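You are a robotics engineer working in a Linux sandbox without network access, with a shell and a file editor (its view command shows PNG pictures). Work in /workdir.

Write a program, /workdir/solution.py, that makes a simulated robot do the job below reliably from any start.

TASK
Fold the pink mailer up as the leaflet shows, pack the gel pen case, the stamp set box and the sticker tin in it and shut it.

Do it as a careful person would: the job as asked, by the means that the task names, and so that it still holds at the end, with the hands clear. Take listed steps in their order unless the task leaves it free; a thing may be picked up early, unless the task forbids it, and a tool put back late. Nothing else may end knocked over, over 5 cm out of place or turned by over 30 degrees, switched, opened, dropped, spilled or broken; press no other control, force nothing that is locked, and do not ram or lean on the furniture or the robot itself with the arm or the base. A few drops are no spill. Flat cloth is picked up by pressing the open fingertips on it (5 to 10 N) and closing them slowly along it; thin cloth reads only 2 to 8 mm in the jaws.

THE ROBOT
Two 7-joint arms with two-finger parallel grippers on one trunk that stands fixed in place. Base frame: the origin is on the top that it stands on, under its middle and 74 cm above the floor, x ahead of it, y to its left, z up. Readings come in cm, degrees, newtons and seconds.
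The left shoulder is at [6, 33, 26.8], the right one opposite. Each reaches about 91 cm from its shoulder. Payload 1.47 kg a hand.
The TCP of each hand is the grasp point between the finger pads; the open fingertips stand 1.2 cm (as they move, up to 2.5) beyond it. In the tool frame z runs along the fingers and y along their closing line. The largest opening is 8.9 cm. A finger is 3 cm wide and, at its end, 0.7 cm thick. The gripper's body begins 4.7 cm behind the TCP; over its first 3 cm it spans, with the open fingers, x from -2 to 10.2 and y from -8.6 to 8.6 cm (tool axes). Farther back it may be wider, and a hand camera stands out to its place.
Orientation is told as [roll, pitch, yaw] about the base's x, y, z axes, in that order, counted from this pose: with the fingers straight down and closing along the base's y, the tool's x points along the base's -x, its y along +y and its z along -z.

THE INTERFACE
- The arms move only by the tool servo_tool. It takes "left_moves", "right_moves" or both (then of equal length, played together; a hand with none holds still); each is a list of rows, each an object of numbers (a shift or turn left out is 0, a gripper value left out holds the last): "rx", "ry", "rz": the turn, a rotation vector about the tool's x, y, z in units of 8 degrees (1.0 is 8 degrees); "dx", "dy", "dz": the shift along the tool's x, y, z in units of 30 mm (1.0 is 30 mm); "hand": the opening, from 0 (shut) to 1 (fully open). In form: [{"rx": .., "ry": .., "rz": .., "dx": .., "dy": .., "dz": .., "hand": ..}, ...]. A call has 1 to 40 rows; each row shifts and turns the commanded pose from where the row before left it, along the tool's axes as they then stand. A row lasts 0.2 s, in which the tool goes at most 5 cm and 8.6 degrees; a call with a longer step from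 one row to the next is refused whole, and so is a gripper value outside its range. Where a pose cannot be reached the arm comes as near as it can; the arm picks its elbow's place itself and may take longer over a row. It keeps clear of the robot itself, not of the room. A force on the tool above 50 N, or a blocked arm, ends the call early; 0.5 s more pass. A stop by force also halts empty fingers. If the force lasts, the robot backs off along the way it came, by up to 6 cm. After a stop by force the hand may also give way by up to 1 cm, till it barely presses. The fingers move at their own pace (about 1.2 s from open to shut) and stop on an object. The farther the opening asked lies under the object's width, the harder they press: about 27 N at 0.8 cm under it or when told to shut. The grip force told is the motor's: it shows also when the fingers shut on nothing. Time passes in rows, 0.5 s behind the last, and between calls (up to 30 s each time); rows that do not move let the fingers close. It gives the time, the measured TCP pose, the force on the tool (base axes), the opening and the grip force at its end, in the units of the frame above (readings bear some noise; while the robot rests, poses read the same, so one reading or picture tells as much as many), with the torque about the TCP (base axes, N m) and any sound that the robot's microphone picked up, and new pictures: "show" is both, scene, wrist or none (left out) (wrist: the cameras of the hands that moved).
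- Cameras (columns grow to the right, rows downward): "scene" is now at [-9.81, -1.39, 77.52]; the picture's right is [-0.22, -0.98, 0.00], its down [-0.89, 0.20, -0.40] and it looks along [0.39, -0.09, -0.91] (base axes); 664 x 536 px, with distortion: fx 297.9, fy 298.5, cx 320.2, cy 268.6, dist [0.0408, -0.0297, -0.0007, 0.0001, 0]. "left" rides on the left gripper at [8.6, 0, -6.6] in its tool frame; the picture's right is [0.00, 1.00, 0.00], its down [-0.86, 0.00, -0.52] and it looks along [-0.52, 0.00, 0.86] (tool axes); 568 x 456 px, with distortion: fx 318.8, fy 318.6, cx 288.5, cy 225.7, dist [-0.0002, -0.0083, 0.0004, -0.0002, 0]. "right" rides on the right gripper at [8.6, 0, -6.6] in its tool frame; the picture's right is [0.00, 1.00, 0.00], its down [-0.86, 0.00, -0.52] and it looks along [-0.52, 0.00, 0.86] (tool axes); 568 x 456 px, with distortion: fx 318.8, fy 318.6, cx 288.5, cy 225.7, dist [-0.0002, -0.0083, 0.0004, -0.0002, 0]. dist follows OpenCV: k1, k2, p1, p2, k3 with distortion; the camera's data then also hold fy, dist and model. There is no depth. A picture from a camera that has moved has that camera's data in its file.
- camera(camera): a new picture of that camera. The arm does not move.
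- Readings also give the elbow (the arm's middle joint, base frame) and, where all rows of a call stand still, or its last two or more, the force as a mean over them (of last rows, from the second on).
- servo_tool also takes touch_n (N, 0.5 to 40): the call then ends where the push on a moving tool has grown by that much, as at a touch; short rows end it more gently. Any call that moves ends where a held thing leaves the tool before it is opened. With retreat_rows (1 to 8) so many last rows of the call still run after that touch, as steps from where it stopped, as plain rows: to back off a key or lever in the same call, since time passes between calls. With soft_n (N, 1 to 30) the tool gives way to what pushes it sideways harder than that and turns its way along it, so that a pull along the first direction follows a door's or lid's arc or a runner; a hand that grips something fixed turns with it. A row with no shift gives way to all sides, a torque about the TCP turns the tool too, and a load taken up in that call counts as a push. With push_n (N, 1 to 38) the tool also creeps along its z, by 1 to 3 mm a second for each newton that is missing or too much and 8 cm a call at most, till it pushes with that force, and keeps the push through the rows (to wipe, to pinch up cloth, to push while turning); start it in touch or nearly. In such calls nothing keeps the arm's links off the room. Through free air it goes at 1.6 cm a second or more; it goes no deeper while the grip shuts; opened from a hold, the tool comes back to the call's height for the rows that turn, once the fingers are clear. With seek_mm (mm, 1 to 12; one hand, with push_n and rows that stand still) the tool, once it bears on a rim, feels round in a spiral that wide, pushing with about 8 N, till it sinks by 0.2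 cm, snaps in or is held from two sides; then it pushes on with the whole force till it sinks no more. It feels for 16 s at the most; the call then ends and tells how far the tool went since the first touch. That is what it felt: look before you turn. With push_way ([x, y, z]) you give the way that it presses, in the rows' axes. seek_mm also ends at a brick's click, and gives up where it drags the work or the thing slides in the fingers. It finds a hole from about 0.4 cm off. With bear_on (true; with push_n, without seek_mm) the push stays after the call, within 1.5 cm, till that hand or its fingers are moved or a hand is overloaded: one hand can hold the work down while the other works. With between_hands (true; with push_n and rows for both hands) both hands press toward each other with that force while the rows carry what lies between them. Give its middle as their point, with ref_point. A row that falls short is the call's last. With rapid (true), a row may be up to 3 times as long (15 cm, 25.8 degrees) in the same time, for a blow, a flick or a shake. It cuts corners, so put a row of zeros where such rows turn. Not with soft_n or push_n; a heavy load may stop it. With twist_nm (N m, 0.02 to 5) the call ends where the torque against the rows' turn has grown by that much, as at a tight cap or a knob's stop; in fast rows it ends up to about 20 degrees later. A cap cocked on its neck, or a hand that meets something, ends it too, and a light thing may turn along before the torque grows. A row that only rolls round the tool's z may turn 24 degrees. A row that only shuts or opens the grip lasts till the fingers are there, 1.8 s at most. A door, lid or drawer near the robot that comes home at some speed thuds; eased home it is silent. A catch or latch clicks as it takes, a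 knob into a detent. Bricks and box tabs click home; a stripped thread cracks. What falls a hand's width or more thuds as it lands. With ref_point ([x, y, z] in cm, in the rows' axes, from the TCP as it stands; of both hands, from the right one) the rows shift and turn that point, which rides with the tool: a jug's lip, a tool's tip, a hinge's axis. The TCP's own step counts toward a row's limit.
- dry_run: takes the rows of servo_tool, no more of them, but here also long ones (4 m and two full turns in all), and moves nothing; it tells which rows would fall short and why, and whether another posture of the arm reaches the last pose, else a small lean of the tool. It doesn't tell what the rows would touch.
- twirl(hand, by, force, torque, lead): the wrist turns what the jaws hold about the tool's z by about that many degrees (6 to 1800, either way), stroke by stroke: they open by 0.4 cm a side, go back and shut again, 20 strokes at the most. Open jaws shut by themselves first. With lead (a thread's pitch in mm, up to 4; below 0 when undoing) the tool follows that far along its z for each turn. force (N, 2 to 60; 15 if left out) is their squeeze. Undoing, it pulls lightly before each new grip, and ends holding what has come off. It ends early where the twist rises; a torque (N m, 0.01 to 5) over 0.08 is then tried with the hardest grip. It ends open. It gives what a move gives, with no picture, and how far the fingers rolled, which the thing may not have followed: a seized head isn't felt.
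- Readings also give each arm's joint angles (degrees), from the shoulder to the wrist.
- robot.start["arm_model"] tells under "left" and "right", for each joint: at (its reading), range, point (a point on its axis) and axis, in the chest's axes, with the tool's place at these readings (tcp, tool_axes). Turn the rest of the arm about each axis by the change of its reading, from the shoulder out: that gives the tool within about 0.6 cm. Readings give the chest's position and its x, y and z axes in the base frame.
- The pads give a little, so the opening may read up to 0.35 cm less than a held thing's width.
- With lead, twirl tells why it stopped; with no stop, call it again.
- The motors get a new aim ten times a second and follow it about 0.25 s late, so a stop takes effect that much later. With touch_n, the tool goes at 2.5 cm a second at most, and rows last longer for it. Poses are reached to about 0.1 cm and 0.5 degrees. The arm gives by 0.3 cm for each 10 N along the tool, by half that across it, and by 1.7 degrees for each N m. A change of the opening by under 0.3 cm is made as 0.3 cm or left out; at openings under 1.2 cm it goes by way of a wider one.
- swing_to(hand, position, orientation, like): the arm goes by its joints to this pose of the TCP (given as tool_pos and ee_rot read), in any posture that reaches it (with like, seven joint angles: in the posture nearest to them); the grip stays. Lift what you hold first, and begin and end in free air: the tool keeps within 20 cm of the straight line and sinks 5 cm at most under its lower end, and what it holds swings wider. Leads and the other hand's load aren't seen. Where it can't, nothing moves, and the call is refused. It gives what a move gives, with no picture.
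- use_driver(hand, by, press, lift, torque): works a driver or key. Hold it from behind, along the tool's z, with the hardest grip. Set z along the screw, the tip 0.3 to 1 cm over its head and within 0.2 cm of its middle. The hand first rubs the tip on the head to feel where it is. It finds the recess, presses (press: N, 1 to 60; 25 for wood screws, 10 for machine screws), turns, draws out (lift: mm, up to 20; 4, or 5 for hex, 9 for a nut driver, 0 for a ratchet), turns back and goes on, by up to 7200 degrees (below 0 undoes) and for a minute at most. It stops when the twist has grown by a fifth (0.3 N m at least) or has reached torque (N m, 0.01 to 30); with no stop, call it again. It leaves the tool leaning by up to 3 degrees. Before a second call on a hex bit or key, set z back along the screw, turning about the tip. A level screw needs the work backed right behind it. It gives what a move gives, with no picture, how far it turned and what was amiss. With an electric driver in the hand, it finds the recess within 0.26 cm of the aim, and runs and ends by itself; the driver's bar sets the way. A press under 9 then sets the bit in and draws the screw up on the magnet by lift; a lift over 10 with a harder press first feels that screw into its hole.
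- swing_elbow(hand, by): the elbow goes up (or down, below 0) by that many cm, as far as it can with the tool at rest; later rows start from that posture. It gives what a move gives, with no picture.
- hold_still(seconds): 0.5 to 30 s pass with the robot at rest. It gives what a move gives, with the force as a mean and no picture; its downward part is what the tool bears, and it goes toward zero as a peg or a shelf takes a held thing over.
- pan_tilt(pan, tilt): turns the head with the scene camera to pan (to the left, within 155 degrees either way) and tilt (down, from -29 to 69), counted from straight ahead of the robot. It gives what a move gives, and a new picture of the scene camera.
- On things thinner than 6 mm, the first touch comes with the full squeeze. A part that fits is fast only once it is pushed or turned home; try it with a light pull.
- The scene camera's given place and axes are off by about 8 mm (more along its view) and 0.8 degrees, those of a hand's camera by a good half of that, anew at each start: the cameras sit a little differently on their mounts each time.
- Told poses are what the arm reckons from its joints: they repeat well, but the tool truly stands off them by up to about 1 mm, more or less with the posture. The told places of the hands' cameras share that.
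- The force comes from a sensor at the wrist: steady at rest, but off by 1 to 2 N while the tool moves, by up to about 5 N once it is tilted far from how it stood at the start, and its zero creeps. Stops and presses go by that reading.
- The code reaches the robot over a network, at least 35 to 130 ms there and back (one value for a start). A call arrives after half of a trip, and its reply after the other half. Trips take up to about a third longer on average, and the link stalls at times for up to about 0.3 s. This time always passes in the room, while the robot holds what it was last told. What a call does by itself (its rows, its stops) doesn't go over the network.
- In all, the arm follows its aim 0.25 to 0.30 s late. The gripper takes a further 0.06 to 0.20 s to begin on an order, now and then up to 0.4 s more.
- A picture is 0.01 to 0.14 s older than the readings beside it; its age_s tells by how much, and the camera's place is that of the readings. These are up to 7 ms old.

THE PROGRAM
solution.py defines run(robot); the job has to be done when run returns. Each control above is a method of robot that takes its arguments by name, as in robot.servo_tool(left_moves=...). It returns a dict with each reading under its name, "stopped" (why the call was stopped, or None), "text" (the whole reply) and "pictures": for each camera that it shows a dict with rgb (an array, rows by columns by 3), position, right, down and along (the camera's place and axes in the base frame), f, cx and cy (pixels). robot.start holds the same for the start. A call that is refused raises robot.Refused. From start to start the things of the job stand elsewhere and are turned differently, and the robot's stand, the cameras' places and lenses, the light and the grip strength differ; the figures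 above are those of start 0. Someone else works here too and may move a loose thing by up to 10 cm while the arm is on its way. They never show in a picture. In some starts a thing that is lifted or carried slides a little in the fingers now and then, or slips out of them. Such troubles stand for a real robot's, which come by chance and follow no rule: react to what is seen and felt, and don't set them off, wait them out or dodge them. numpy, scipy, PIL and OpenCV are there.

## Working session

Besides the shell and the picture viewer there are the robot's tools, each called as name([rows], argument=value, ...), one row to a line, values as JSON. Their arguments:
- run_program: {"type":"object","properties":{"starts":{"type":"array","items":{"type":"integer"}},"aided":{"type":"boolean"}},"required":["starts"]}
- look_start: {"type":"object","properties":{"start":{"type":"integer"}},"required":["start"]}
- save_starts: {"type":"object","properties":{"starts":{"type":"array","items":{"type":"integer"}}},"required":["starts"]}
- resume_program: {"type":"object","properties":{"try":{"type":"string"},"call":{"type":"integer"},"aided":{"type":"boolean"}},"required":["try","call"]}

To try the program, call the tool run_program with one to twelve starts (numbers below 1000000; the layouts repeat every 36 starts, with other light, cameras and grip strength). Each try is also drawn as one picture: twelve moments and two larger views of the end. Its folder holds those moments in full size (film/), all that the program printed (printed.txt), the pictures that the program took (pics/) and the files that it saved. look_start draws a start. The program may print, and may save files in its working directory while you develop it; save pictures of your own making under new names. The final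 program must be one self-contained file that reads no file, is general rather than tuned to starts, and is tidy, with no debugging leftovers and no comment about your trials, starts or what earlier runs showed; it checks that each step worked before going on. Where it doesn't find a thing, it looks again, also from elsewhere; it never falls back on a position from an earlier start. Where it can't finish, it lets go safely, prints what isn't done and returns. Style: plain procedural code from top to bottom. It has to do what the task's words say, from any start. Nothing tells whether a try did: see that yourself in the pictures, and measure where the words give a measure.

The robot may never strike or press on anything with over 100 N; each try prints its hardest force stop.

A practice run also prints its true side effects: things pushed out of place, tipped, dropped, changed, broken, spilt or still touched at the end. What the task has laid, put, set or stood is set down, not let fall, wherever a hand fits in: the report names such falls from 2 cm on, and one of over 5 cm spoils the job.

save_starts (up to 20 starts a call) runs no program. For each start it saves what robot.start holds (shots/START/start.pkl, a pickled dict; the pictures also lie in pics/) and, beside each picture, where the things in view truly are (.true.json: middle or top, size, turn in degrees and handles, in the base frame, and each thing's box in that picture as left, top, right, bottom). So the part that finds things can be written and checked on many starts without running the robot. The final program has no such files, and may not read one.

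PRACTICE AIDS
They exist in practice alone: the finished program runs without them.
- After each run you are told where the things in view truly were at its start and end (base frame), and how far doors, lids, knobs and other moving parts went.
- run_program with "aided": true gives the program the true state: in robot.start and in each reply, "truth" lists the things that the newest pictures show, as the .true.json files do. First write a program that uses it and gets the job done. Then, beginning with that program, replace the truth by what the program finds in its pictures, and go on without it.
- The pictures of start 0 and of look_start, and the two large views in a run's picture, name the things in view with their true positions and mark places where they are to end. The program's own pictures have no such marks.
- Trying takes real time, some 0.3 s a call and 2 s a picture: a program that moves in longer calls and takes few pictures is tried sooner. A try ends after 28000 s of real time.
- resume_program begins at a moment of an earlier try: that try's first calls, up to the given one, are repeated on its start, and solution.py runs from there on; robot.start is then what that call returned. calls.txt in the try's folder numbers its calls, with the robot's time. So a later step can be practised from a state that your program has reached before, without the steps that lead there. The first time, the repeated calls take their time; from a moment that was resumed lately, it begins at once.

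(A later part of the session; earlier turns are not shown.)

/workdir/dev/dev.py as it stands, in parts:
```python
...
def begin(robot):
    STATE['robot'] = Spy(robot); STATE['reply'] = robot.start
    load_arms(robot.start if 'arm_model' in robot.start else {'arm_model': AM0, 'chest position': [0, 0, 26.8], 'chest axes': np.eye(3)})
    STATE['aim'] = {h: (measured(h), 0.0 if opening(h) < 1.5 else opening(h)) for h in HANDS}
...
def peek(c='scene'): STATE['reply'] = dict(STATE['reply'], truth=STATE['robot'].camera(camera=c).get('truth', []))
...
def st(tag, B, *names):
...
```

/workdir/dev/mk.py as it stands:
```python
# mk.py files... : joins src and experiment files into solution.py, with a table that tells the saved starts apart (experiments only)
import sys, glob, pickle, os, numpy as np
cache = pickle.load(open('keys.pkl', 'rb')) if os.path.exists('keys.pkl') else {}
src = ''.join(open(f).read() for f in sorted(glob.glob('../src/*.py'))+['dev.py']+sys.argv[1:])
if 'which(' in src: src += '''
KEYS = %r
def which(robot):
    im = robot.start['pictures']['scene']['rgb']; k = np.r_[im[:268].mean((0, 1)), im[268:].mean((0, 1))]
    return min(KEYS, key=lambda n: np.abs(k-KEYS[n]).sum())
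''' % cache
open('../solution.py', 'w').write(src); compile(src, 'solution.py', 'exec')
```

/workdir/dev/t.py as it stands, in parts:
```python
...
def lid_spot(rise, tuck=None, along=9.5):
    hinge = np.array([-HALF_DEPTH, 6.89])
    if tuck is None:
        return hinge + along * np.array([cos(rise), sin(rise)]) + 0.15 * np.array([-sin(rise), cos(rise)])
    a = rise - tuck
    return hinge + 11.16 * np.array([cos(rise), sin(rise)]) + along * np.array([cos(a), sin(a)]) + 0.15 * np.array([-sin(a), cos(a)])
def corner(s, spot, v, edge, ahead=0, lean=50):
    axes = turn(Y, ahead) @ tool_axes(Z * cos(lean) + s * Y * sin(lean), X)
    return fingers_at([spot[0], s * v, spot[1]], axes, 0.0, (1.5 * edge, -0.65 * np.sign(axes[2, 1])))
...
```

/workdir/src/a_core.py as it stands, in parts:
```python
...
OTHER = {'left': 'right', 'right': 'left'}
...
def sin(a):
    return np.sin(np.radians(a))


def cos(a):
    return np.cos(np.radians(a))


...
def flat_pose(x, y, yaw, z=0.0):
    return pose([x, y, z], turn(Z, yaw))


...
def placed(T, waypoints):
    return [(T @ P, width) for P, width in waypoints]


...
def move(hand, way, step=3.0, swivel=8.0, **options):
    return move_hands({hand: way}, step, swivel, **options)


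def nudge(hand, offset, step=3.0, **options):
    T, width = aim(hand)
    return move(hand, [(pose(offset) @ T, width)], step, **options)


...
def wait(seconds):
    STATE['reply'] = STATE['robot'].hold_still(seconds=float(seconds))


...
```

resume_program(try="041_start37", call=246, aided=true)

```text
start 37: the program ran to its end; ended at 345 s after 61 calls; force stops 0; side effects: order box lid is still touched; picture: runs/042_start37/film.png
truly, at the start (base frame, cm): pink mailer middle [34.3, -18.9, 0.2], turned 84.0 degrees; gel pen case middle [21.3, 22.8, 1.4], turned 74.0 degrees; pink mailer inside top [33.9, -18.8, 0.3], turned 84.0 degrees; stamp set box middle [29.5, 20.4, 1.5], turned 74.0 degrees; sticker tin middle [37.6, 18.1, 1.4], turned 74.0 degrees; order board middle [29.5, 20.4, 0.3], turned 74.0 degrees; pink mailer right inner wall middle [36.6, 1.2, 0.2], turned to 0.0 degrees (shut 90.0, open 0.0); pink mailer right outer wall middle [35.8, -6.0, 0.2], turned to -0.0 degrees (shut 90.0, open 0.0); pink mailer right front ear middle [44.5, -8.2, 0.2], turned to -0.0 degrees (shut 90.0, open 0.0); pink mailer right wall top middle [36.2, -2.4, 0.2], turned to 0.0 degrees (shut 90.0, open 0.0); pink mailer front wall middle [43.3, -19.9, 0.2], turned to 0.0 degrees (shut 90.0, open 0.0); pink mailer right back ear middle [26.7, -6.2, 0.2], turned to 0.0 degrees (shut 90.0, open 0.0); pink mailer back wall middle [25.2, -17.9, 0.2], turned to -0.0 degrees (shut 90.0, open 0.0); pink mailer right lid wing middle [17.6, -6.0, 0.2], turned to 0.0 degrees (shut 90.0, open 0.0); pink mailer left front ear middle [41.9, -31.6, 0.2], turned to -0.0 degrees (shut 90.0, open 0.0); pink mailer left outer wall middle [32.8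, -31.8, 0.2], turned to -0.0 degrees (shut 90.0, open 0.0)
truly, at the end (base frame, cm): pink mailer middle [40.9, -19.0, 0.2], turned 84.0 degrees; gel pen case middle [21.3, 22.8, 1.4], turned 74.0 degrees; pink mailer inside top [40.5, -19.0, 0.3], turned 84.0 degrees; stamp set box middle [29.5, 20.4, 1.5], turned 74.0 degrees; sticker tin middle [37.6, 18.1, 1.4], turned 74.0 degrees; pink mailer right wall top middle [41.9, -9.8, 6.9], turned to 90.3 degrees (shut 90.0, open 0.0); pink mailer right lid wing middle [42.3, -11.1, 7.1], turned to 99.4 degrees (shut 90.0, open 0.0); pink mailer tuck flap middle [48.0, -19.8, 12.9], turned to 5.7 degrees (shut 90.0, open 0.0); pink mailer lid middle [40.3, -18.9, 9.3], turned to 62.4 degrees (shut 90.0, open 0.0); pink mailer right outer wall middle [42.0, -9.5, 3.5], turned to 89.6 degrees (shut 90.0, open 0.0); pink mailer right inner wall middle [41.9, -10.2, 3.6], turned to 89.1 degrees (shut 90.0, open 0.0); pink mailer right front ear middle [45.1, -10.2, 3.3], turned to 89.7 degrees (shut 90.0, open 0.0); pink mailer left lid wing middle [40.5, -27.0, 7.2], turned to 100.8 degrees (shut 90.0, open 0.0); pink mailer left wall top middle [39.8, -28.2, 6.9], turned to 83.1 degrees (shut 90.0, open 0.0); pink mailer front wall middle [46.6, -19.6, 3.5], turned to 90.6 degrees (shut 90.0, open 0.0); pink mailer left inner wall middle [39.9, -27.8, 3.6], turned to 96.3 degrees (shut 90.0, open 0.0)
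truly, parts that move: pink mailer right inner wall turns from 90 (shut) to 0 (open) degrees: 0 at the start, 0 to 89.1 on the way, 89.1 at the end; pink mailer right outer wall turns from 90 (shut) to 0 (open) degrees: -0 at the start, -0 to 90.4 on the way, 89.6 at the end; pink mailer right front ear turns from 90 (shut) to 0 (open) degrees: -0 at the start, -0 to 90 on the way, 89.7 at the end; pink mailer right wall top turns from 90 (shut) to 0 (open) degrees: 0 at the start, 0 to 90.5 on the way, 90.3 at the end; pink mailer front wall turns from 90 (shut) to 0 (open) degrees: 0 at the start, 0 to 91.1 on the way, 90.6 at the end; pink mailer right back ear turns from 90 (shut) to 0 (open) degrees: 0 at the start, 0 to 90 on the way, 89.6 at the end; pink mailer back wall turns from 90 (shut) to 0 (open) degrees: -0 at the start, -0 to 91.1 on the way, 91.1 at the end; pink mailer right lid wing turns from 90 (shut) to 0 (open) degrees: 0 at the start, 0 to 171 on the way, 99.4 at the end
```

```bash
cd /workdir; d=$(ls -d runs/* | tail -1); echo $d; cat $d/log.txt; tail -1 $d/calls.txt
```

```text
runs/042_start37
again t287 L(0.3 10.6 6.41 w9.0 F -4 4 26) R(1.9 -16.7 13.01 w0.0 F 3 -0 1) lt=90 lo=90 li=89 lfe=90 lbe=90 lw=100 rw=101 rt=83 front=90 back=89 box(0.0 0.0 0.2 y0 t0)
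lid t290 L(0.3 10.6 6.42 w9.0 F -4 4 26) R(-5.8 -5.5 16.76 w0.0 F 2 -0 0) lbe=90 lw=100 rw=101 tuck=0 lid=9 box(0.0 0.0 0.2 y0 t0)
lid t292 L(0.3 10.6 6.42 w9.0 F -4 4 26) R(-3.4 -5.5 16.03 w0.0 F 1 -1 1) lw=100 lbe=90 rw=101 tuck=0 lid=22 box(0.0 0.0 0.2 y0 t0)
lid t293 L(0.3 10.6 6.42 w9.0 F -4 4 26) R(-1.2 -5.5 14.77 w0.0 F 2 -1 3) lw=100 lbe=90 rw=101 tuck=0 lid=38 box(0.0 0.0 0.2 y0 t0)
lid t294 L(0.3 10.6 6.42 w9.0 F -4 3 25) R(0.5 -5.5 12.98 w0.0 F 2 -1 3) lw=100 lbe=90 rw=101 lid=52 tuck=0 box(0.0 0.0 0.2 y0 t0)
lid t295 L(0.3 10.6 6.42 w9.0 F -4 4 26) R(1.6 -5.6 10.76 w0.0 F 2 -1 3) lw=100 lbe=90 rw=101 lid=68 box(0.0 0.0 0.2 y0 t0)
lid t296 L(0.3 10.6 6.41 w9.0 F -4 3 25) R(2.1 -5.5 9.19 w0.0 F 2 -1 2) lw=100 rw=101 lbe=90 box(0.0 0.0 0.2 y0 t0)
lid t296 L(0.3 10.6 6.41 w9.0 F -4 4 26) R(2.2 -5.5 7.68 w0.0 F 2 -0 3) lw=100 rw=101 lbe=90 box(0.0 0.0 0.2 y0 t0)
on tuck t306 L(0.3 10.6 6.40 w9.0 F -4 3 26) R(10.5 -1.5 7.72 w0.0 F 3 -0 1) lw=99 tuck=2 lbe=90 lid=87 box(0.0 -0.1 0.2 y0 t0)
89.5 0 t306 L(0.3 10.6 6.40 w9.0 F -4 3 26) R(10.5 -1.5 7.52 w0.0 F 3 -0 2) lw=99 tuck=2 lbe=90 lid=88 box(0.0 -0.1 0.2 y0 t0)
88.8 15 t308 L(0.3 10.6 6.40 w9.0 F -4 3 26) R(10.5 -1.6 6.92 w0.0 F 2 -0 5) lw=99 tuck=10 lbe=90 lid=88 rw=101 box(0.0 -0.1 0.2 y0 t0)
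87.6 30 t308 L(0.3 10.6 6.41 w9.0 F -4 3 25) R(10.4 -1.5 6.52 w0.0 F 7 2 7) lw=99 tuck=16 lbe=90 lid=88 rw=101 box(0.0 -0.1 0.2 y0 t0)
85.8 45 t309 L(0.3 10.6 6.41 w9.0 F -4 3 25) R(10.2 -1.6 6.25 w0.0 F 10 1 7) tuck=19 lw=99 lbe=90 lid=88 rw=101 box(0.0 -0.1 0.2 y0 t0)
82.5 60 t310 L(0.3 10.6 6.41 w9.0 F -4 3 25) R(9.7 -1.7 6.42 w0.0 F 10 0 7) tuck=20 lw=99 lbe=90 lid=88 rw=101 box(0.0 -0.1 0.2 y0 t0)
74 78 t311 L(0.3 10.6 6.40 w9.0 F -4 3 25) R(8.3 -1.6 7.27 w0.0 F 4 -1 2) tuck=9 lw=99 lbe=90 lid=89 box(0.0 -0.1 0.2 y0 t0)
64 94 t313 L(0.3 10.6 6.40 w9.0 F -4 3 25) R(7.3 -1.5 8.93 w0.0 F 3 -0 2) lw=99 tuck=8 lbe=90 lid=82 rw=101 box(0.0 -0.1 0.2 y0 t0)
57 107 t314 L(0.3 10.6 6.40 w9.0 F -4 3 25) R(6.3 -1.5 9.95 w0.0 F 3 -0 1) lw=99 tuck=8 lbe=90 lid=78 rw=101 box(0.0 -0.1 0.2 y0 t0)
56 116 t315 L(0.3 10.6 6.40 w9.0 F -3 3 25) R(5.8 -1.6 10.07 w0.0 F 3 0 2) lw=99 tuck=8 lbe=90 lid=77 rw=101 box(0.0 -0.1 0.2 y0 t0)
62 116 t316 L(0.3 10.6 6.39 w9.0 F -3 3 25) R(5.9 -1.6 8.95 w0.0 F 3 -0 2) lw=99 tuck=8 lbe=90 lid=82 rw=101 box(0.0 -0.1 0.2 y0 t0)
68 113 t317 L(0.3 10.6 6.39 w9.0 F -3 3 25) R(6.3 -1.6 7.90 w0.0 F 3 -0 2) lw=99 tuck=7 lbe=90 lid=86 box(0.0 -0.1 0.2 y0 t0)
off t319 L(0.3 10.6 6.41 w9.1 F -3 2 25) R(8.6 -1.6 14.38 w0.0 F 3 -0 1) lw=99 tuck=7 lbe=90 lid=63 rw=101 back=91 box(0.0 -0.1 0.2 y0 t0)
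down t322 L(0.3 10.5 6.40 w9.1 F -3 2 24) R(2.1 -1.5 10.89 w0.0 F 3 -0 2) lw=99 lid=68 lbe=90 tuck=7 rw=101 box(0.0 -0.1 0.2 y0 t0)
down t323 L(0.3 10.5 6.40 w9.1 F -3 2 25) R(2.6 -1.5 9.64 w0.0 F 3 -0 2) lw=99 lid=76 lbe=90 tuck=7 rw=101 box(0.1 -0.1 0.2 y0 t0)
down t324 L(0.3 10.5 6.40 w9.1 F -3 2 25) R(2.8 -1.6 8.37 w0.0 F 3 -0 2) lw=99 lid=83 lbe=90 tuck=7 rw=101 box(0.1 -0.1 0.2 y0 t0)
down t325 L(0.3 10.5 6.39 w9.1 F -3 2 25) R(2.8 -1.6 7.59 w0.0 F 4 0 3) lw=99 lid=88 lbe=90 tuck=6 rw=101 box(0.1 -0.1 0.2 y0 t0)
down t326 L(0.3 10.5 6.39 w9.1 F -3 2 25) R(2.8 -1.6 7.57 w0.0 F 1 -2 10) lw=99 lid=88 lbe=90 tuck=6 rw=101 box(0.1 -0.1 0.2 y0 t0)
free t333 L(0.4 10.6 6.39 w9.1 F -3 2 24) R(2.8 -1.6 12.27 w0.0 F 3 -0 1) lw=99 lbe=90 tuck=6 lid=62 rw=101 box(0.1 -0.1 0.2 y0 t0)
stopped: stopped in row 2 (left hand): the held thing left the tool; the commanded pose is now the measured one
end t345 L(-0.1 10.8 9.61 w8.8 F 0 0 0) R(2.8 -1.5 12.28 w0.0 F 3 -0 1) lt=90 lw=99 tuck=6 lid=62 lo=90 li=89 lbe=90 lfe=90 rw=101 rt=83 front=91 box(0.1 -0.1 0.2 y0 t0)
307 344.9 s camera
```

```bash
cd /workdir; sed -n '262,268p' runs/042_start37/calls.txt | tr '\n' ';'; cd dev; python3 - <<'E'
s=open('f10.py').read()
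s+='''
def pushed(a, t, d, give):
    return lid_spot(a, t, d) - give * np.array([-sin(a - t), cos(a - t)])
def run(robot):
    begin(robot); B = flat_pose(40.8, -18.9, -6); h = 'right'; s = -1; P = lambda *w: placed(B, w); D = 4.4
    move(h, P(corner(s, lid_spot(1.5, 0, D), 2, -1, 6)), 1.0); peek(); st('on tuck', B, 'wing', 'lid', 'back', 'tuck')
    for a, t in ((1, 12), (1.8, 30), (3, 45), (5, 60), (9, 72), (17, 84), (27, 96), (33, 107), (34, 116), (28, 116), (25, 113)):
        move(h, P(corner(s, pushed(a, t, D, 0.5), 2, -1, 6)), 0.7); peek(); st(f'{90-a} {t}', B, 'lid', 'back', 'tuck')
    move(h, P(corner(s, lid_spot(25, 100, D), 2, -1, 6), corner(s, (7, 8), 2, -1, 6), corner(s, (7, 14), 2, -1, 6)), 1.0); peek(); st('off', B, 'wing', 'lid', 'back', 'tuck')
    move(h, P(corner(s, (4, 14), 2, 1)))
    for a in (20, 12, 5, 0, -1.5):
        move(h, P(corner(s, lid_spot(a, None, 10), 2, 1)), 1.0); peek(); st('down', B, 'lid', 'back', 'tuck')
    wait(6); nudge(h, 5 * Z); peek(); st('free', B, 'wing', 'lid', 'back', 'tuck')
    nudge(OTHER[h], 5 * Z); wait(10); peek(); st('end', B)
'''
open('t.py','w').write(s)
E
python3 mk.py f1.py t.py
```

```text
262 296.4 s servo_tool;263 296.4 s camera;264 303.0 s hold_still;265 305.6 s servo_tool;266 305.6 s camera;267 306.4 s servo_tool;268 306.5 s camera;
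```

```bash
cd /workdir; ls; ls dev src; wc -l src/* dev/f1.py dev/f5.py dev/f10.py dev/t.py dev/dev.py; cat src/*.py
```

```text
dev
pics
runs
shots
solution.py
src
start0
v
dev:
dev.py
e1.py
e10.py
e11.py
e12.py
e13.py
e2.py
e3.py
e4.py
e5.py
e6.py
e7.py
e8.py
e9.py
f1.py
f10.py
f2.py
f3.py
f4.py
f5.py
f6.py
f7.py
f8.py
f9.py
g1.py
geo.py
keys.pkl
lib0.py
log.txt
maps.py
mk.py
mont.py
ortho.py
t.py
t2.py

src:
a_core.py
b_arm.py
c_blank.py
  210 src/a_core.py
   83 src/b_arm.py
   49 src/c_blank.py
   50 dev/f1.py
   37 dev/f5.py
  101 dev/f10.py
  115 dev/t.py
   45 dev/dev.py
  690 total
import numpy as np
import cv2
from scipy.spatial.transform import Rotation

# Lengths are in cm, angles in degrees, forces in newtons. A pose is a 4 x 4 matrix.
HANDS = ('left', 'right')
SIDE = {'left': 1, 'right': -1}
OTHER = {'left': 'right', 'right': 'left'}
X, Y, Z = np.eye(3)
FULL = 8.88
TOOL_DOWN = np.diag([-1.0, 1.0, -1.0])
STATE = {}


class Trouble(Exception):
    """A step has failed and cannot be made good."""


# ---------------------------------------------------------------- geometry

def sin(a):
    return np.sin(np.radians(a))


def cos(a):
    return np.cos(np.radians(a))


def unit(v):
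    return np.asarray(v, float) / np.linalg.norm(v)


def turn(axis, angle):
    return Rotation.from_rotvec(np.radians(angle) * np.asarray(axis, float)).as_matrix()


def pose(position, axes=np.eye(3)):
    T = np.eye(4)
    T[:3, :3] = axes
    T[:3, 3] = position
    return T


def shift(x=0.0, y=0.0, z=0.0):
    return pose([x, y, z])


def about(point, axis, angle):
    """The turn about an axis through a point."""
    R = turn(axis, angle)
    return pose(np.asarray(point, float) - R @ point, R)


def flat_pose(x, y, yaw, z=0.0):
    return pose([x, y, z], turn(Z, yaw))


def yaw_of(T):
    return np.degrees(np.arctan2(T[1, 0], T[0, 0]))


def apply(T, points):
    return np.asarray(points, float) @ T[:3, :3].T + T[:3, 3]


def inverse(T):
    return pose(-T[:3, :3].T @ T[:3, 3], T[:3, :3].T)


def tool_axes(wrist_side, camera_side):
    """Tool axes with the wrist and the camera towards the given sides of the fingertips."""
    z = -unit(wrist_side)
    x = unit(camera_side - z * np.dot(camera_side, z))
    return np.column_stack([x, np.cross(z, x), z])


def tip_length(width):
    """How far the fingertips stand beyond the TCP at this opening."""
    return np.sqrt(5.5 ** 2 - (width / 2 - 0.9) ** 2) - 3.0


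def fingers_at(point, axes, width=0.0, spot=(0.0, 0.0)):
    """The waypoint (pose, opening) that puts a spot (tool x, y) of the fingertips' plane on a point."""
    return pose(np.asarray(point, float) - axes @ [spot[0], spot[1], tip_length(width)], axes), width


def placed(T, waypoints):
    return [(T @ P, width) for P, width in waypoints]


# ---------------------------------------------------------------- moving

def measured(hand):
    reply = STATE['reply']
    axes = Rotation.from_euler('xyz', reply[hand + '_ee_rot'], degrees=True).as_matrix() @ TOOL_DOWN
    return pose(reply[hand + '_tool_pos'], axes)


def force(hand):
    return np.array(STATE['reply'][hand + '_wrist_force'], float)


def opening(hand):
    return STATE['reply'][hand + '_gripper_width']


def joints(hand):
    return np.array(STATE['reply'][hand + '_joint angles'], float)


def aim(hand):
    """The waypoint that the hand was last told."""
    return STATE['aim'][hand]


def take_measured_aim(hand):
    STATE['aim'][hand] = measured(hand), STATE['aim'][hand][1]


def split_into_rows(ways, step, swivel):
    """Waypoints for every row, per hand, from the hands' aims along their ways."""
    last = {hand: aim(hand) for hand in ways}
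    rows = {hand: [] for hand in ways}
    for targets in zip(*ways.values()):
        legs = {}
        for hand, (T, width) in zip(ways, targets):
            start = last[hand][0]
            legs[hand] = T[:3, 3] - start[:3, 3], Rotation.from_matrix(start[:3, :3].T @ T[:3, :3]).as_rotvec(), width
        count = int(max(max(1, np.ceil(np.linalg.norm(d) / step - 1e-6), np.ceil(np.degrees(np.linalg.norm(r)) / swivel - 1e-6))
                        for d, r, _ in legs.values()))
        for hand, (d, r, width) in legs.items():
            start, start_width = last[hand]
            for k in np.arange(1, count + 1) / count:
                axes = start[:3, :3] @ Rotation.from_rotvec(k * r).as_matrix()
                rows[hand].append((pose(start[:3, 3] + k * d, axes), start_width + k * (width - start_width)))
            last[hand] = rows[hand][-1]
    return rows


def row_between(a, b):
    step = inverse(a[0]) @ b[0]
    values = np.r_[step[:3, 3] / 3.0, Rotation.from_matrix(step[:3, :3]).as_rotvec(degrees=True) / 8.0]
    row = dict(zip(('dx', 'dy', 'dz', 'rx', 'ry', 'rz'), map(float, values)))
    if abs(a[1] - b[1]) > 1e-6:
        row['hand'] = float(np.clip(b[1] / FULL, 0, 1))
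    return row


def move_hands(ways, step=3.0, swivel=8.0, **options):
    """Takes one or both hands along their waypoints. Tells whether they got to the end."""
    rows = split_into_rows(ways, step, swivel)
    for first in range(0, len(next(iter(rows.values()))), 40):
        moves = {}
        for hand in rows:
            part = [aim(hand)] + rows[hand][first:first + 40]
            moves[hand + '_moves'] = [row_between(a, b) for a, b in zip(part, part[1:])]
            STATE['aim'][hand] = part[-1]
        reply = STATE['reply'] = STATE['robot'].servo_tool(**moves, **options)
        if reply['stopped']:
            note('stopped:', reply['stopped'])
            for hand in HANDS:
                take_measured_aim(hand)
            return False
        short = [hand for hand in rows if 'out of reach' in reply['text'] or pose_gap(measured(hand), aim(hand)[0]) > 2.5]
        for hand in short:
            note('short:', hand, round(pose_gap(measured(hand), aim(hand)[0]), 1), joints(hand), reply['text'][:200])
            take_measured_aim(hand)
        if short:
            return False
    return True


def pose_gap(A, B):
    """The distance between two poses, a degree counting as 0.2 cm."""
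    step = inverse(A) @ B
    return np.linalg.norm(step[:3, 3]) + 0.2 * np.degrees(Rotation.from_matrix(step[:3, :3]).magnitude())


def move(hand, way, step=3.0, swivel=8.0, **options):
    return move_hands({hand: way}, step, swivel, **options)


def nudge(hand, offset, step=3.0, **options):
    T, width = aim(hand)
    return move(hand, [(pose(offset) @ T, width)], step, **options)


def grip(hand, width):
    """Opens or shuts the fingers and gives the opening that they reach."""
    STATE['aim'][hand] = aim(hand)[0], width
    STATE['reply'] = STATE['robot'].servo_tool(**{hand + '_moves': [{'hand': float(width / FULL)}, {'dx': 0.0}]})
    return opening(hand)


def wait(seconds):
    STATE['reply'] = STATE['robot'].hold_still(seconds=float(seconds))


def press_down(hand, push):
    """Lowers a hand that hovers just over something until it bears on it with this force."""
    zero = force(hand)[2]
    nudge(hand, -0.7 * Z, 0.35)
    for _ in range(6):
        missing = push - (force(hand)[2] - zero)
        if missing < 0.15 * push:
            return True
        nudge(hand, -np.clip(missing / 30, 0.1, 0.6) * Z, 0.3)
    return False


# ---------------------------------------------------------------- the arms' reach

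def load_arms(start):
    chest = pose(start['chest position'], np.array(start['chest axes']).T)
    STATE['arms'] = {}
    for hand in HANDS:
        model = start['arm_model'][hand]
        axes = np.array([unit(a) for a in model['axis']]) @ chest[:3, :3].T
        cross = np.array([np.cross(np.eye(3), a) for a in axes])
        tool = chest @ pose(model['tcp'], Rotation.from_matrix(np.array(model['tool_axes']).T).as_matrix())
        STATE['arms'][hand] = dict(at=np.array(model['at']), range=np.array(model['range']), axes=axes, cross=cross,
                                   cross2=cross @ cross, points=apply(chest, model['point']), tool=tool)


def forward(hand, angles):
    """The tool's pose and the joints' points and axes at these joint angles."""
    arm = STATE['arms'][hand]
    change = np.radians(angles - arm['at'])[:, None, None]
    turns = np.eye(3) + np.sin(change) * arm['cross'] + (1 - np.cos(change)) * arm['cross2']
    R, p, points, axes = np.eye(3), np.zeros(3), np.empty((7, 3)), np.empty((7, 3))
    for i in range(7):
        points[i], axes[i] = R @ arm['points'][i] + p, R @ arm['axes'][i]
        R = R @ turns[i]
        p = points[i] - R @ arm['points'][i]
    return pose(p, R) @ arm['tool'], points, axes


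def solve_joints(hand, T, angles, rounds=40, settle=0):
    """Joint angles near the given ones that reach a pose, or None. The first `settle` rounds also ease the posture."""
    low, high = (STATE['arms'][hand]['range'] + [4, -4]).T
    for k in range(rounds):
        now, points, axes = forward(hand, angles)
        error = np.r_[T[:3, 3] - now[:3, 3], 25 * cv2.Rodrigues(T[:3, :3] @ now[:3, :3].T)[0].ravel()]
        size = np.linalg.norm(error)
        if size < 0.1 and k >= settle:
            return angles
        J = np.vstack([np.cross(axes, now[:3, 3] - points).T, 25 * axes.T])
        J_inv = J.T @ np.linalg.inv(J @ J.T + 2.0 * np.eye(6))
        change = J_inv @ error * min(1, 12 / (size + 1e-9))
        if k < settle:
            ease = -0.3 * ((2 * angles - low - high) / (high - low)) ** 5 - np.radians(angles) * [0, 0, 0.1, 0, 0.03, 0, 0]
            change += ease - J_inv @ (J @ ease)
        angles = np.clip(angles + np.degrees(change), low, high)
    return None


def posture_for(hand, T):
    """Easy joint angles for a pose, or None."""
    arm = STATE['arms'][hand]
    wrist = apply(T, [0, 0, -25]) - arm['points'][0]
    bearing = np.degrees(np.arctan2(wrist[1], wrist[0])) * np.sign(arm['axes'][0][2])
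    found = []
    for twist, bend in ((0, 70), (70, 70), (-70, 70), (0, -20)):
        for roll in (-100, 100):
            angles = solve_joints(hand, T, np.array([bearing, 10, 0, 90, twist, bend, roll], float), 60, 35)
            if angles is not None:
                low, high = arm['range'].T
                strain = np.sum(((2 * angles - low - high) / (high - low)) ** 6) + np.radians(angles) ** 2 @ [0, 0, 0.3, 0, 0.05, 0, 0]
                found.append((strain, tuple(angles)))
    return np.array(min(found)[1]) if found else None


def swing(hand, waypoint):
    """Goes by the joints to a waypoint in free air, in an easy posture."""
    T, width = waypoint
    angles = posture_for(hand, T)
    if angles is None:
        note('no posture', hand, T[:3, 3])
        return False
    orientation = Rotation.from_matrix(T[:3, :3] @ TOOL_DOWN).as_euler('xyz', degrees=True)
    try:
        STATE['reply'] = STATE['robot'].swing_to(hand=hand, position=T[:3, 3].tolist(), orientation=orientation.tolist(), like=angles.tolist())
    except STATE['robot'].Refused as why:
        note('swing refused', hand, why)
        return False
    if STATE['reply']['stopped'] or pose_gap(measured(hand), T) > 1.0:
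        note('swing stopped', STATE['reply']['stopped'])
        take_measured_aim(hand)
        return False
    STATE['aim'][hand] = T, aim(hand)[1]
    return True


# ---------------------------------------------------------------- the mailer
# Its frame lies on the table under the middle of its floor: x to the front wall, y to the left.

CARD = 0.3
HALF_DEPTH, HALF_WIDTH, WALL = 5.75, 9.58, 6.65
EAR_HINGE, WING_HINGE, LID_HINGE, TUCK_HINGE = 9.25, 8.42, -12.49, -23.65


def both_halves(half):
    return half + [(x, -y) for x, y in half[::-1]]


def list_panels():
    """Per panel, as the blank lies flat: its parent, a point of its crease, the way it extends and its outline."""
    panels = {
        'floor': (None, None, None, both_halves([(5.75, 9.58), (-5.75, 9.58)])),
        'front': ('floor', (5.75, 0), (1, 0), both_halves([(12.4, 9.25), (5.75, 9.25)])),
        'back': ('floor', (-5.75, 0), (-1, 0), both_halves([(-5.75, 9.25), (LID_HINGE, 9.25)])),
        'lid': ('back', (LID_HINGE, 0), (-1, 0), both_halves([(LID_HINGE, 8.42), (TUCK_HINGE, 8.42)])),
        'tuck': ('lid', (TUCK_HINGE, 0), (-1, 0), both_halves([(TUCK_HINGE, 8.0), (-27.7, 8.0), (-29.1, 7.4), (-29.7, 6.0)]))}
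    ear = [(6.0, 9.25), (12.1, 9.25), (12.1, 11.7), (10.7, 14.6), (6.0, 14.6)]
    for hand, s in SIDE.items():
        for name, parent, crease, outline in (
                ('front ear', 'front', EAR_HINGE, ear),
                ('back ear', 'back', EAR_HINGE, [(-x, y) for x, y in ear]),
                ('outer', 'floor', 9.58, [(5.9, 9.58), (5.9, 16.28), (-5.9, 16.28), (-5.9, 9.58)]),
                ('top', hand + ' outer', 16.28, [(5.9, 16.28), (5.9, 16.97), (-5.9, 16.97), (-5.9, 16.28)]),
                ('inner', hand + ' top', 16.97, [(5.5, 16.97), (5.25, 23.5), (-5.25, 23.5), (-5.5, 16.97)]),
                ('wing', 'lid', WING_HINGE, [(-12.7, 8.42), (-13.3, 10.3), (-15.0, 12.5), (-17.6, 14.25), (-21.2, 14.25), (-23.0, 8.42)])):
            panels[hand + ' ' + name] = parent, (0, s * crease), (0, s), [(x, s * y) for x, y in outline]
    return panels


PANELS = list_panels()


def panel_poses(folds):
    """Where each panel has gone from the flat blank, given the creases' angles."""
    poses = {}
    for name, (parent, crease, way, _) in PANELS.items():
        if parent is None:
            poses[name] = np.eye(4)
        elif folds.get(name):
            poses[name] = poses[parent] @ about([*crease, CARD / 2], np.cross([*way, 0], Z), folds[name])
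        else:
            poses[name] = poses[parent]
    return poses
```

```bash
cd /workdir; cat dev/dev.py dev/f1.py dev/f5.py
```

```text
import builtins
_log = open('log.txt', 'w')
def note(*a):
    builtins.print(*a, file=_log, flush=True)
class Spy:
    def __init__(s, r): s.r = r; s.Refused = r.Refused; s.start = r.start
    def __getattr__(s, n):
        f = getattr(s.r, n)
        def g(**k):
            out = f(**k)
            odd = [l for l in out['text'].split('\n') if not l.startswith(('left', 'right', 'time', 'chest', 'head', 'truth', 'stopped')) and l.strip()]
            if odd and n != 'camera': note('   >', out.get('time'), odd[:3], {k: v for k, v in out.items() if 'sound' in k})
            return out
        return g
def begin(robot):
    STATE['robot'] = Spy(robot); STATE['reply'] = robot.start
    load_arms(robot.start if 'arm_model' in robot.start else {'arm_model': AM0, 'chest position': [0, 0, 26.8], 'chest axes': np.eye(3)})
    STATE['aim'] = {h: (measured(h), 0.0 if opening(h) < 1.5 else opening(h)) for h in HANDS}
TRUE = {}
def truth():
    for t in STATE['reply'].get('truth', []): TRUE[t['name']] = t
    return TRUE
def true_box(near=None):
    T = truth(); m = T['pink mailer']; a = (m['yaw']-90+90) % 180-90
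    return flat_pose(m['centre'][0], m['centre'][1], a)
def true_folds():
    out = {}
    for t in STATE['reply'].get('truth', []):
        if 'now' in t:
            n = t['name'][12:].replace('left', '#').replace('right', 'left').replace('#', 'right')
            for a, b in (('front wall', 'front'), ('back wall', 'back'), ('tuck flap', 'tuck'), ('outer wall', 'outer'), ('inner wall', 'inner'), ('wall top', 'top'), ('lid wing', 'wing')): n = n.replace(a, b)
            out[n] = t['now']
    return out
def peek(c='scene'): STATE['reply'] = dict(STATE['reply'], truth=STATE['robot'].camera(camera=c).get('truth', []))
CALLS = [0]
def st(tag, B, *names):
    r = STATE['reply']; s = f'{tag} t{r["time"]:.0f}'
    for h in HANDS:
        p = apply(inverse(B)@measured(h), [0, 0, tip_length(opening(h))]); f = B[:3, :3].T@force(h)
        s += f' {h[0].upper()}({p[0]:.1f} {p[1]:.1f} {p[2]:.2f} w{opening(h):.1f} F {f[0]:.0f} {f[1]:.0f} {f[2]:.0f})'
    f = true_folds(); s += ' '+' '.join(f'{"".join(w[0] for w in k.split()) if " " in k else k}={v:.0f}' for k, v in f.items() if (abs(v) > 1.5 and not names) or any(n in k for n in names))
    m = next((t for t in r.get('truth', []) if t['name'] == 'pink mailer'), None)
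    if m: c = apply(inverse(B), m['centre']); s += f' box({c[0]:.1f} {c[1]:.1f} {c[2]:.1f} y{(m["yaw"]-90-yaw_of(B)+90)%180-90:.0f} t{m["tilt"]})'
    note(s)
AM0 = {'left': {'at': [28.54, -0.39, 4.26, 113.45, 0.03, 66.97, -147.25], 'range': [[-175.0, 175.0], [-116.0, 118.0], [-175.0, 175.0], [-3.0, 181.0], [-175.0, 175.0], [-95.0, 178.0], [-175.0, 175.0]], 'point': [[6.0, 33.0, 0.0], [6.0, 33.0, 0.0], [5.82, 33.1, 29.3], [10.24, 30.25, 29.34], [39.28, 11.54, 23.06], [39.28, 11.54, 23.06], [45.66, 7.42, 13.35]], 'axis': [[0.0, 0.0, -1.0], [0.4778, 0.8785, 0.0], [0.006, -0.0033, -1.0], [0.5418, 0.8405, 0.0005], [-0.7735, 0.4983, 0.3917], [0.5416, 0.8407, 0.0], [0.0005, -0.0003, 1.0]], 'slides': [False, False, False, False, False, False, False], 'tcp': [45.65, 7.43, -1.63], 'tool_axes': [[-1.0, 0.0008, 0.0005], [0.0008, 1.0, 0.0002], [-0.0005, 0.0003, -1.0]]}, 'right': {'at': [83.06, -34.81, -74.51, 118.07, -34.63, 75.37, -158.36], 'range': [[-175.0, 175.0], [-116.0, 118.0], [-175.0, 175.0], [-3.0, 181.0], [-175.0, 175.0], [-95.0, 178.0], [-175.0, 175.0]], 'point': [[6.0, -33.0, 0.0], [6.0, -33.0, 0.0], [3.98, -49.6, 24.06], [9.14, -49.07, 24.86], [43.08, -40.38, 22.41], [43.08, -40.38, 22.41], [50.15, -37.58, 12.71]], 'axis': [[0.0, 0.0, 1.0], [-0.9927, 0.1208, 0.0], [-0.069, -0.5666, 0.8211], [-0.1696, 0.8177, 0.5501], [0.8999, 0.356, -0.2519], [-0.3679, 0.9299, 0.0], [0.0007, 0.0003, -1.0]], 'slides': [False, False, False, False, False, False, False], 'tcp': [50.16, -37.58, -2.27], 'tool_axes': [[-1.0, 0.0009, -0.0007], [0.0009, 1.0, 0.0003], [0.0007, 0.0003, -1.0]]}}
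def pad_at(u, v, z, tilt, width=FULL, lean=0.0):
    axes = turn(Y, tilt) @ tool_axes(Z - lean * Y, -Y)
    return fingers_at([u, v, z], axes, width, (0, width / 2 * np.sign(axes[0, 1])))
def wall_grip(s, v=4.0, lean=0.27, z=3.0):
    T, _ = fingers_at([HALF_DEPTH, s * v, z], tool_axes(Z + s * lean * Y, s * Y), CARD)
    return T
def held_pose(G, front=90.0, pitch=0.0):
    return about([-HALF_DEPTH, 0, CARD / 2], -Y, pitch) @ about([HALF_DEPTH, 0, CARD / 2], -Y, front - 90) @ G
def stage_a(B):
    h = 'right'; v = -4.0
    axes = tool_axes(Z + 0.6 * Y, Y)
    swing('left', placed(B, [fingers_at([-1, 4.5, 6], axes)])[0])
    swing(h, placed(B, [pad_at(13.4, v, 7, 3)])[0])
    move_hands({'left': placed(B, [fingers_at([-1, 4.5, 0.6], axes, 0, (1.4, 0))]), h: placed(B, [pad_at(13.0, v, 0.6, 3)])}, step=1.0)
    grip('left', 0)
    press_down('left', 27); peek(); B = true_box(); st('held', B)
    move(h, placed(B, [pad_at(12.8, v, -0.08, 3)]), 0.25); st('down', B)
    move(h, placed(B, [pad_at(11.5, v, -0.08, 3)]), 0.25); st('pushed', B)
    move(h, placed(B, [pad_at(5.75 + 6.65 * cos(a) - 1.1, v, 6.65 * sin(a) - 0.3, 3) for a in (10, 20, 30, 40)])); st('lifted', B)
    move(h, placed(B, [pad_at(13.5, v, 4, 3), pad_at(13.5, v, 2, 15), pad_at(13, v, 0.25, 15)])); st('back', B)
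    way = []
    for a in [8, 16, 24, 32, 42, 52, 64, 76, 88]:
        e = np.array([5.75 + 0.15 * sin(a), 0.15 - 0.15 * cos(a)]) + 6.65 * np.array([cos(a), sin(a)])
        tilt = np.interp(a, [64, 88], [15, 0]); k = np.interp(a, [32, 50], [0.5, 0.1]); lag = np.interp(a, [8, 42, 88], [0.7, 0.9, 3.6])
        way.append(pad_at(e[0] - k - lag * sin(tilt) / cos(tilt), v, max(0.25, e[1] - lag), tilt, lean=np.interp(a, [52, 88], [0, 0.27])))
    move(h, placed(B, way[:4])); st('32', B); move(h, placed(B, way[4:])); st('88', B)
    G = wall_grip(-1)
    move(h, placed(B, [pad_at(6.0, v, 3.0, 0, 1.5, 0.27)]), 0.5); move(h, [(B @ G, 0.0)], 0.5); grip(h, 0); st('pinched', B)
    nudge('left', 2 * Z, 1.0); st('free', B)
    return B, G
def stage_b(B, G, top=138, hold=10):
    h = 'right'
    axes = tool_axes(Z + 0.6 * Y - 0.6 * X, Y)
    move('left', placed(B, [fingers_at([-10.5, 5, 3], axes), fingers_at([-10.5, 5, 0.6], axes, 0, (1.4, -0.3))]))
    press_down('left', 15); peek(); st('held', B)
    at = lambda a, dz=0: (B @ shift(z=-dz) @ held_pose(G, 90 - a + 5 * min(1, a / 45), a), 0.0)
    move(h, [at(a, np.interp(a, [60, 90], [0, 0.15])) for a in np.linspace(0, 105, 12)[1:]]); peek(); st('105', B)
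    move('left', placed(B, [fingers_at([-11, 5.5, 2], axes), fingers_at([-14, 17, 20], tool_axes(Z + 0.3 * Y, Y)), fingers_at([-5, 24, 24], tool_axes(Z, Y))])); st('left', B)
    move(h, [at(a, 0.15) for a in (113, 121)]); st('121', B)
    move(h, [at(a, 0.15) for a in (126, 130)]); st('130', B)
    move(h, [at(a, 0.1) for a in (134, top)]); peek(); st('top', B)
    wait(hold); st('waited', B)
    move(h, [at(a) for a in np.linspace(top, 0, 15)[1:]]); peek(); st('down', B)
def run(robot):
    begin(robot); B = true_box()
    B, G = stage_a(B)
    B = flat_pose(40, -19, -10)
    move('left', [(shift(z=3) @ aim('left')[0], 0)])
    move('right', [(B @ G, 0.0)], 2.0, 5.0); peek(); st('station', B)
    stage_b(B, G)
def roller(s, v, z, lean, width, u=0.5):
    axes = tool_axes(Z * cos(lean) + s * Y * sin(lean), X)
    return fingers_at([u, s * v, z], axes, width, (0, -s * np.sign(axes[1, 1]) * width / 2))
def finger(s, point, lean=52, back=0.0):
    return fingers_at(np.asarray(point) * [1, s, 1], turn(Z, s * back) @ tool_axes(Z * cos(lean) + s * Y * sin(lean), X))
EAR_SWEEP = [(-2.6, 13.3), (1.0, 13.1), (3.5, 11.6), (5.2, 9.6), (5.0, 7.5), (4.0, 5.9), (2.9, 5.2)]
def ear_spot(end, inside, v, wall, up):
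    return [end * (HALF_DEPTH + up * cos(wall) - inside * sin(wall)), v, CARD / 2 + up * sin(wall) + max(0, inside - 1.5) * cos(wall)]
def ears(B, h):
    s = SIDE[h]; P = lambda pts, **k: placed(B, [finger(s, p, **k) for p in pts])
    move(h, P([(8.4, 16, 10)]))
    move(h, P([ear_spot(1, e, v, 90, 3) for e, v in EAR_SWEEP])); wait(3); peek(); st('front ear', B)
    move(h, P([(1.0, 6, 3), (0, 9, 3.5), (0, 12, 5), (-1, 17.5, 4), (-9.5, 17.5, 3)]))
    way = [ear_spot(-1, e, v, 70, 1.5) for e, v in [(-3.3, 13.3)] + EAR_SWEEP[1:]]
    move(h, P(way[:1])); peek(); st('behind', B)
    move(h, P(way[1:]))
    wait(3); peek(); st('back ear', B)
    move(h, P([(-2.2, 5.4, 3), (-1.5, 5.4, 9), (-1, 17.5, 11)])); peek(); st('out', B)
    move(h, P([(-15, 17.5, 12), (-15, 12.8, 12), (-6.0, 12.8, 13.5)])); peek(); st('upright', B)
    move(h, P([(-11, 12.8, 13.5), (-11, 17, 13.5)])); peek(); st('free', B)
def side(B, h, G):
    s = SIDE[h]; o = OTHER[h]; P = lambda *rows: placed(B, [roller(s, *r) for r in rows])
    move(h, P((26, 10, 45, 0)))
    move(o, [(B @ about([0, -s * HALF_WIDTH, 0], s * X, 12) @ G, 0.0)], 1.0, 3); peek(); st('rocked', B)
    move(h, P((25, 1.5, 50, 0), (21.8, 1.5, 50, 0)), 1.5); st('under', B)
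    move(o, [(B @ G, 0.0)], 1.0, 3); peek(); st('level', B)
    for a in (25, 40, 55, 70, 85):
        move(h, P((9.7 + 12.3 * cos(a), 12.3 * sin(a), 45, np.interp(a, [10, 85], [0, 5.5]))), 2.0); peek(); st('up', B)
    move(h, P((8.6, 11.7, 45, 5.5), (7.0, 10.6, 43, 5.5), (5.85, 9.4, 40, 5.5)), 1.0); peek(); st('b60', B)
    move(h, P((5.1, 7.6, 30, 5.5), (4.85, 4.9, 22, 5.5)), 1.0); peek(); st('b120', B)
    move(h, P((4.5, 2.9, 10, 5.5), (5.0, 2.2, 0, 4.8)), 0.7); peek(); st('b140', B)
    move(h, P(*[(9.78 - w, 2.2, 0, w) for w in np.arange(4.4, 1.2, -0.4)])); peek(); st('b170', B)
    move(h, P((8.7, 2.2, 0, 1.1))); grip(h, 0); wait(1); peek(); st('squeezed', B)
    grip(h, 3); nudge(h, 9 * Z); peek(); st('free', B)
def run(robot):
    begin(robot); B = flat_pose(39.9, -19.3, -10); G = inverse(B) @ measured('right')
    ears(B, 'left'); side(B, 'left', G)
```

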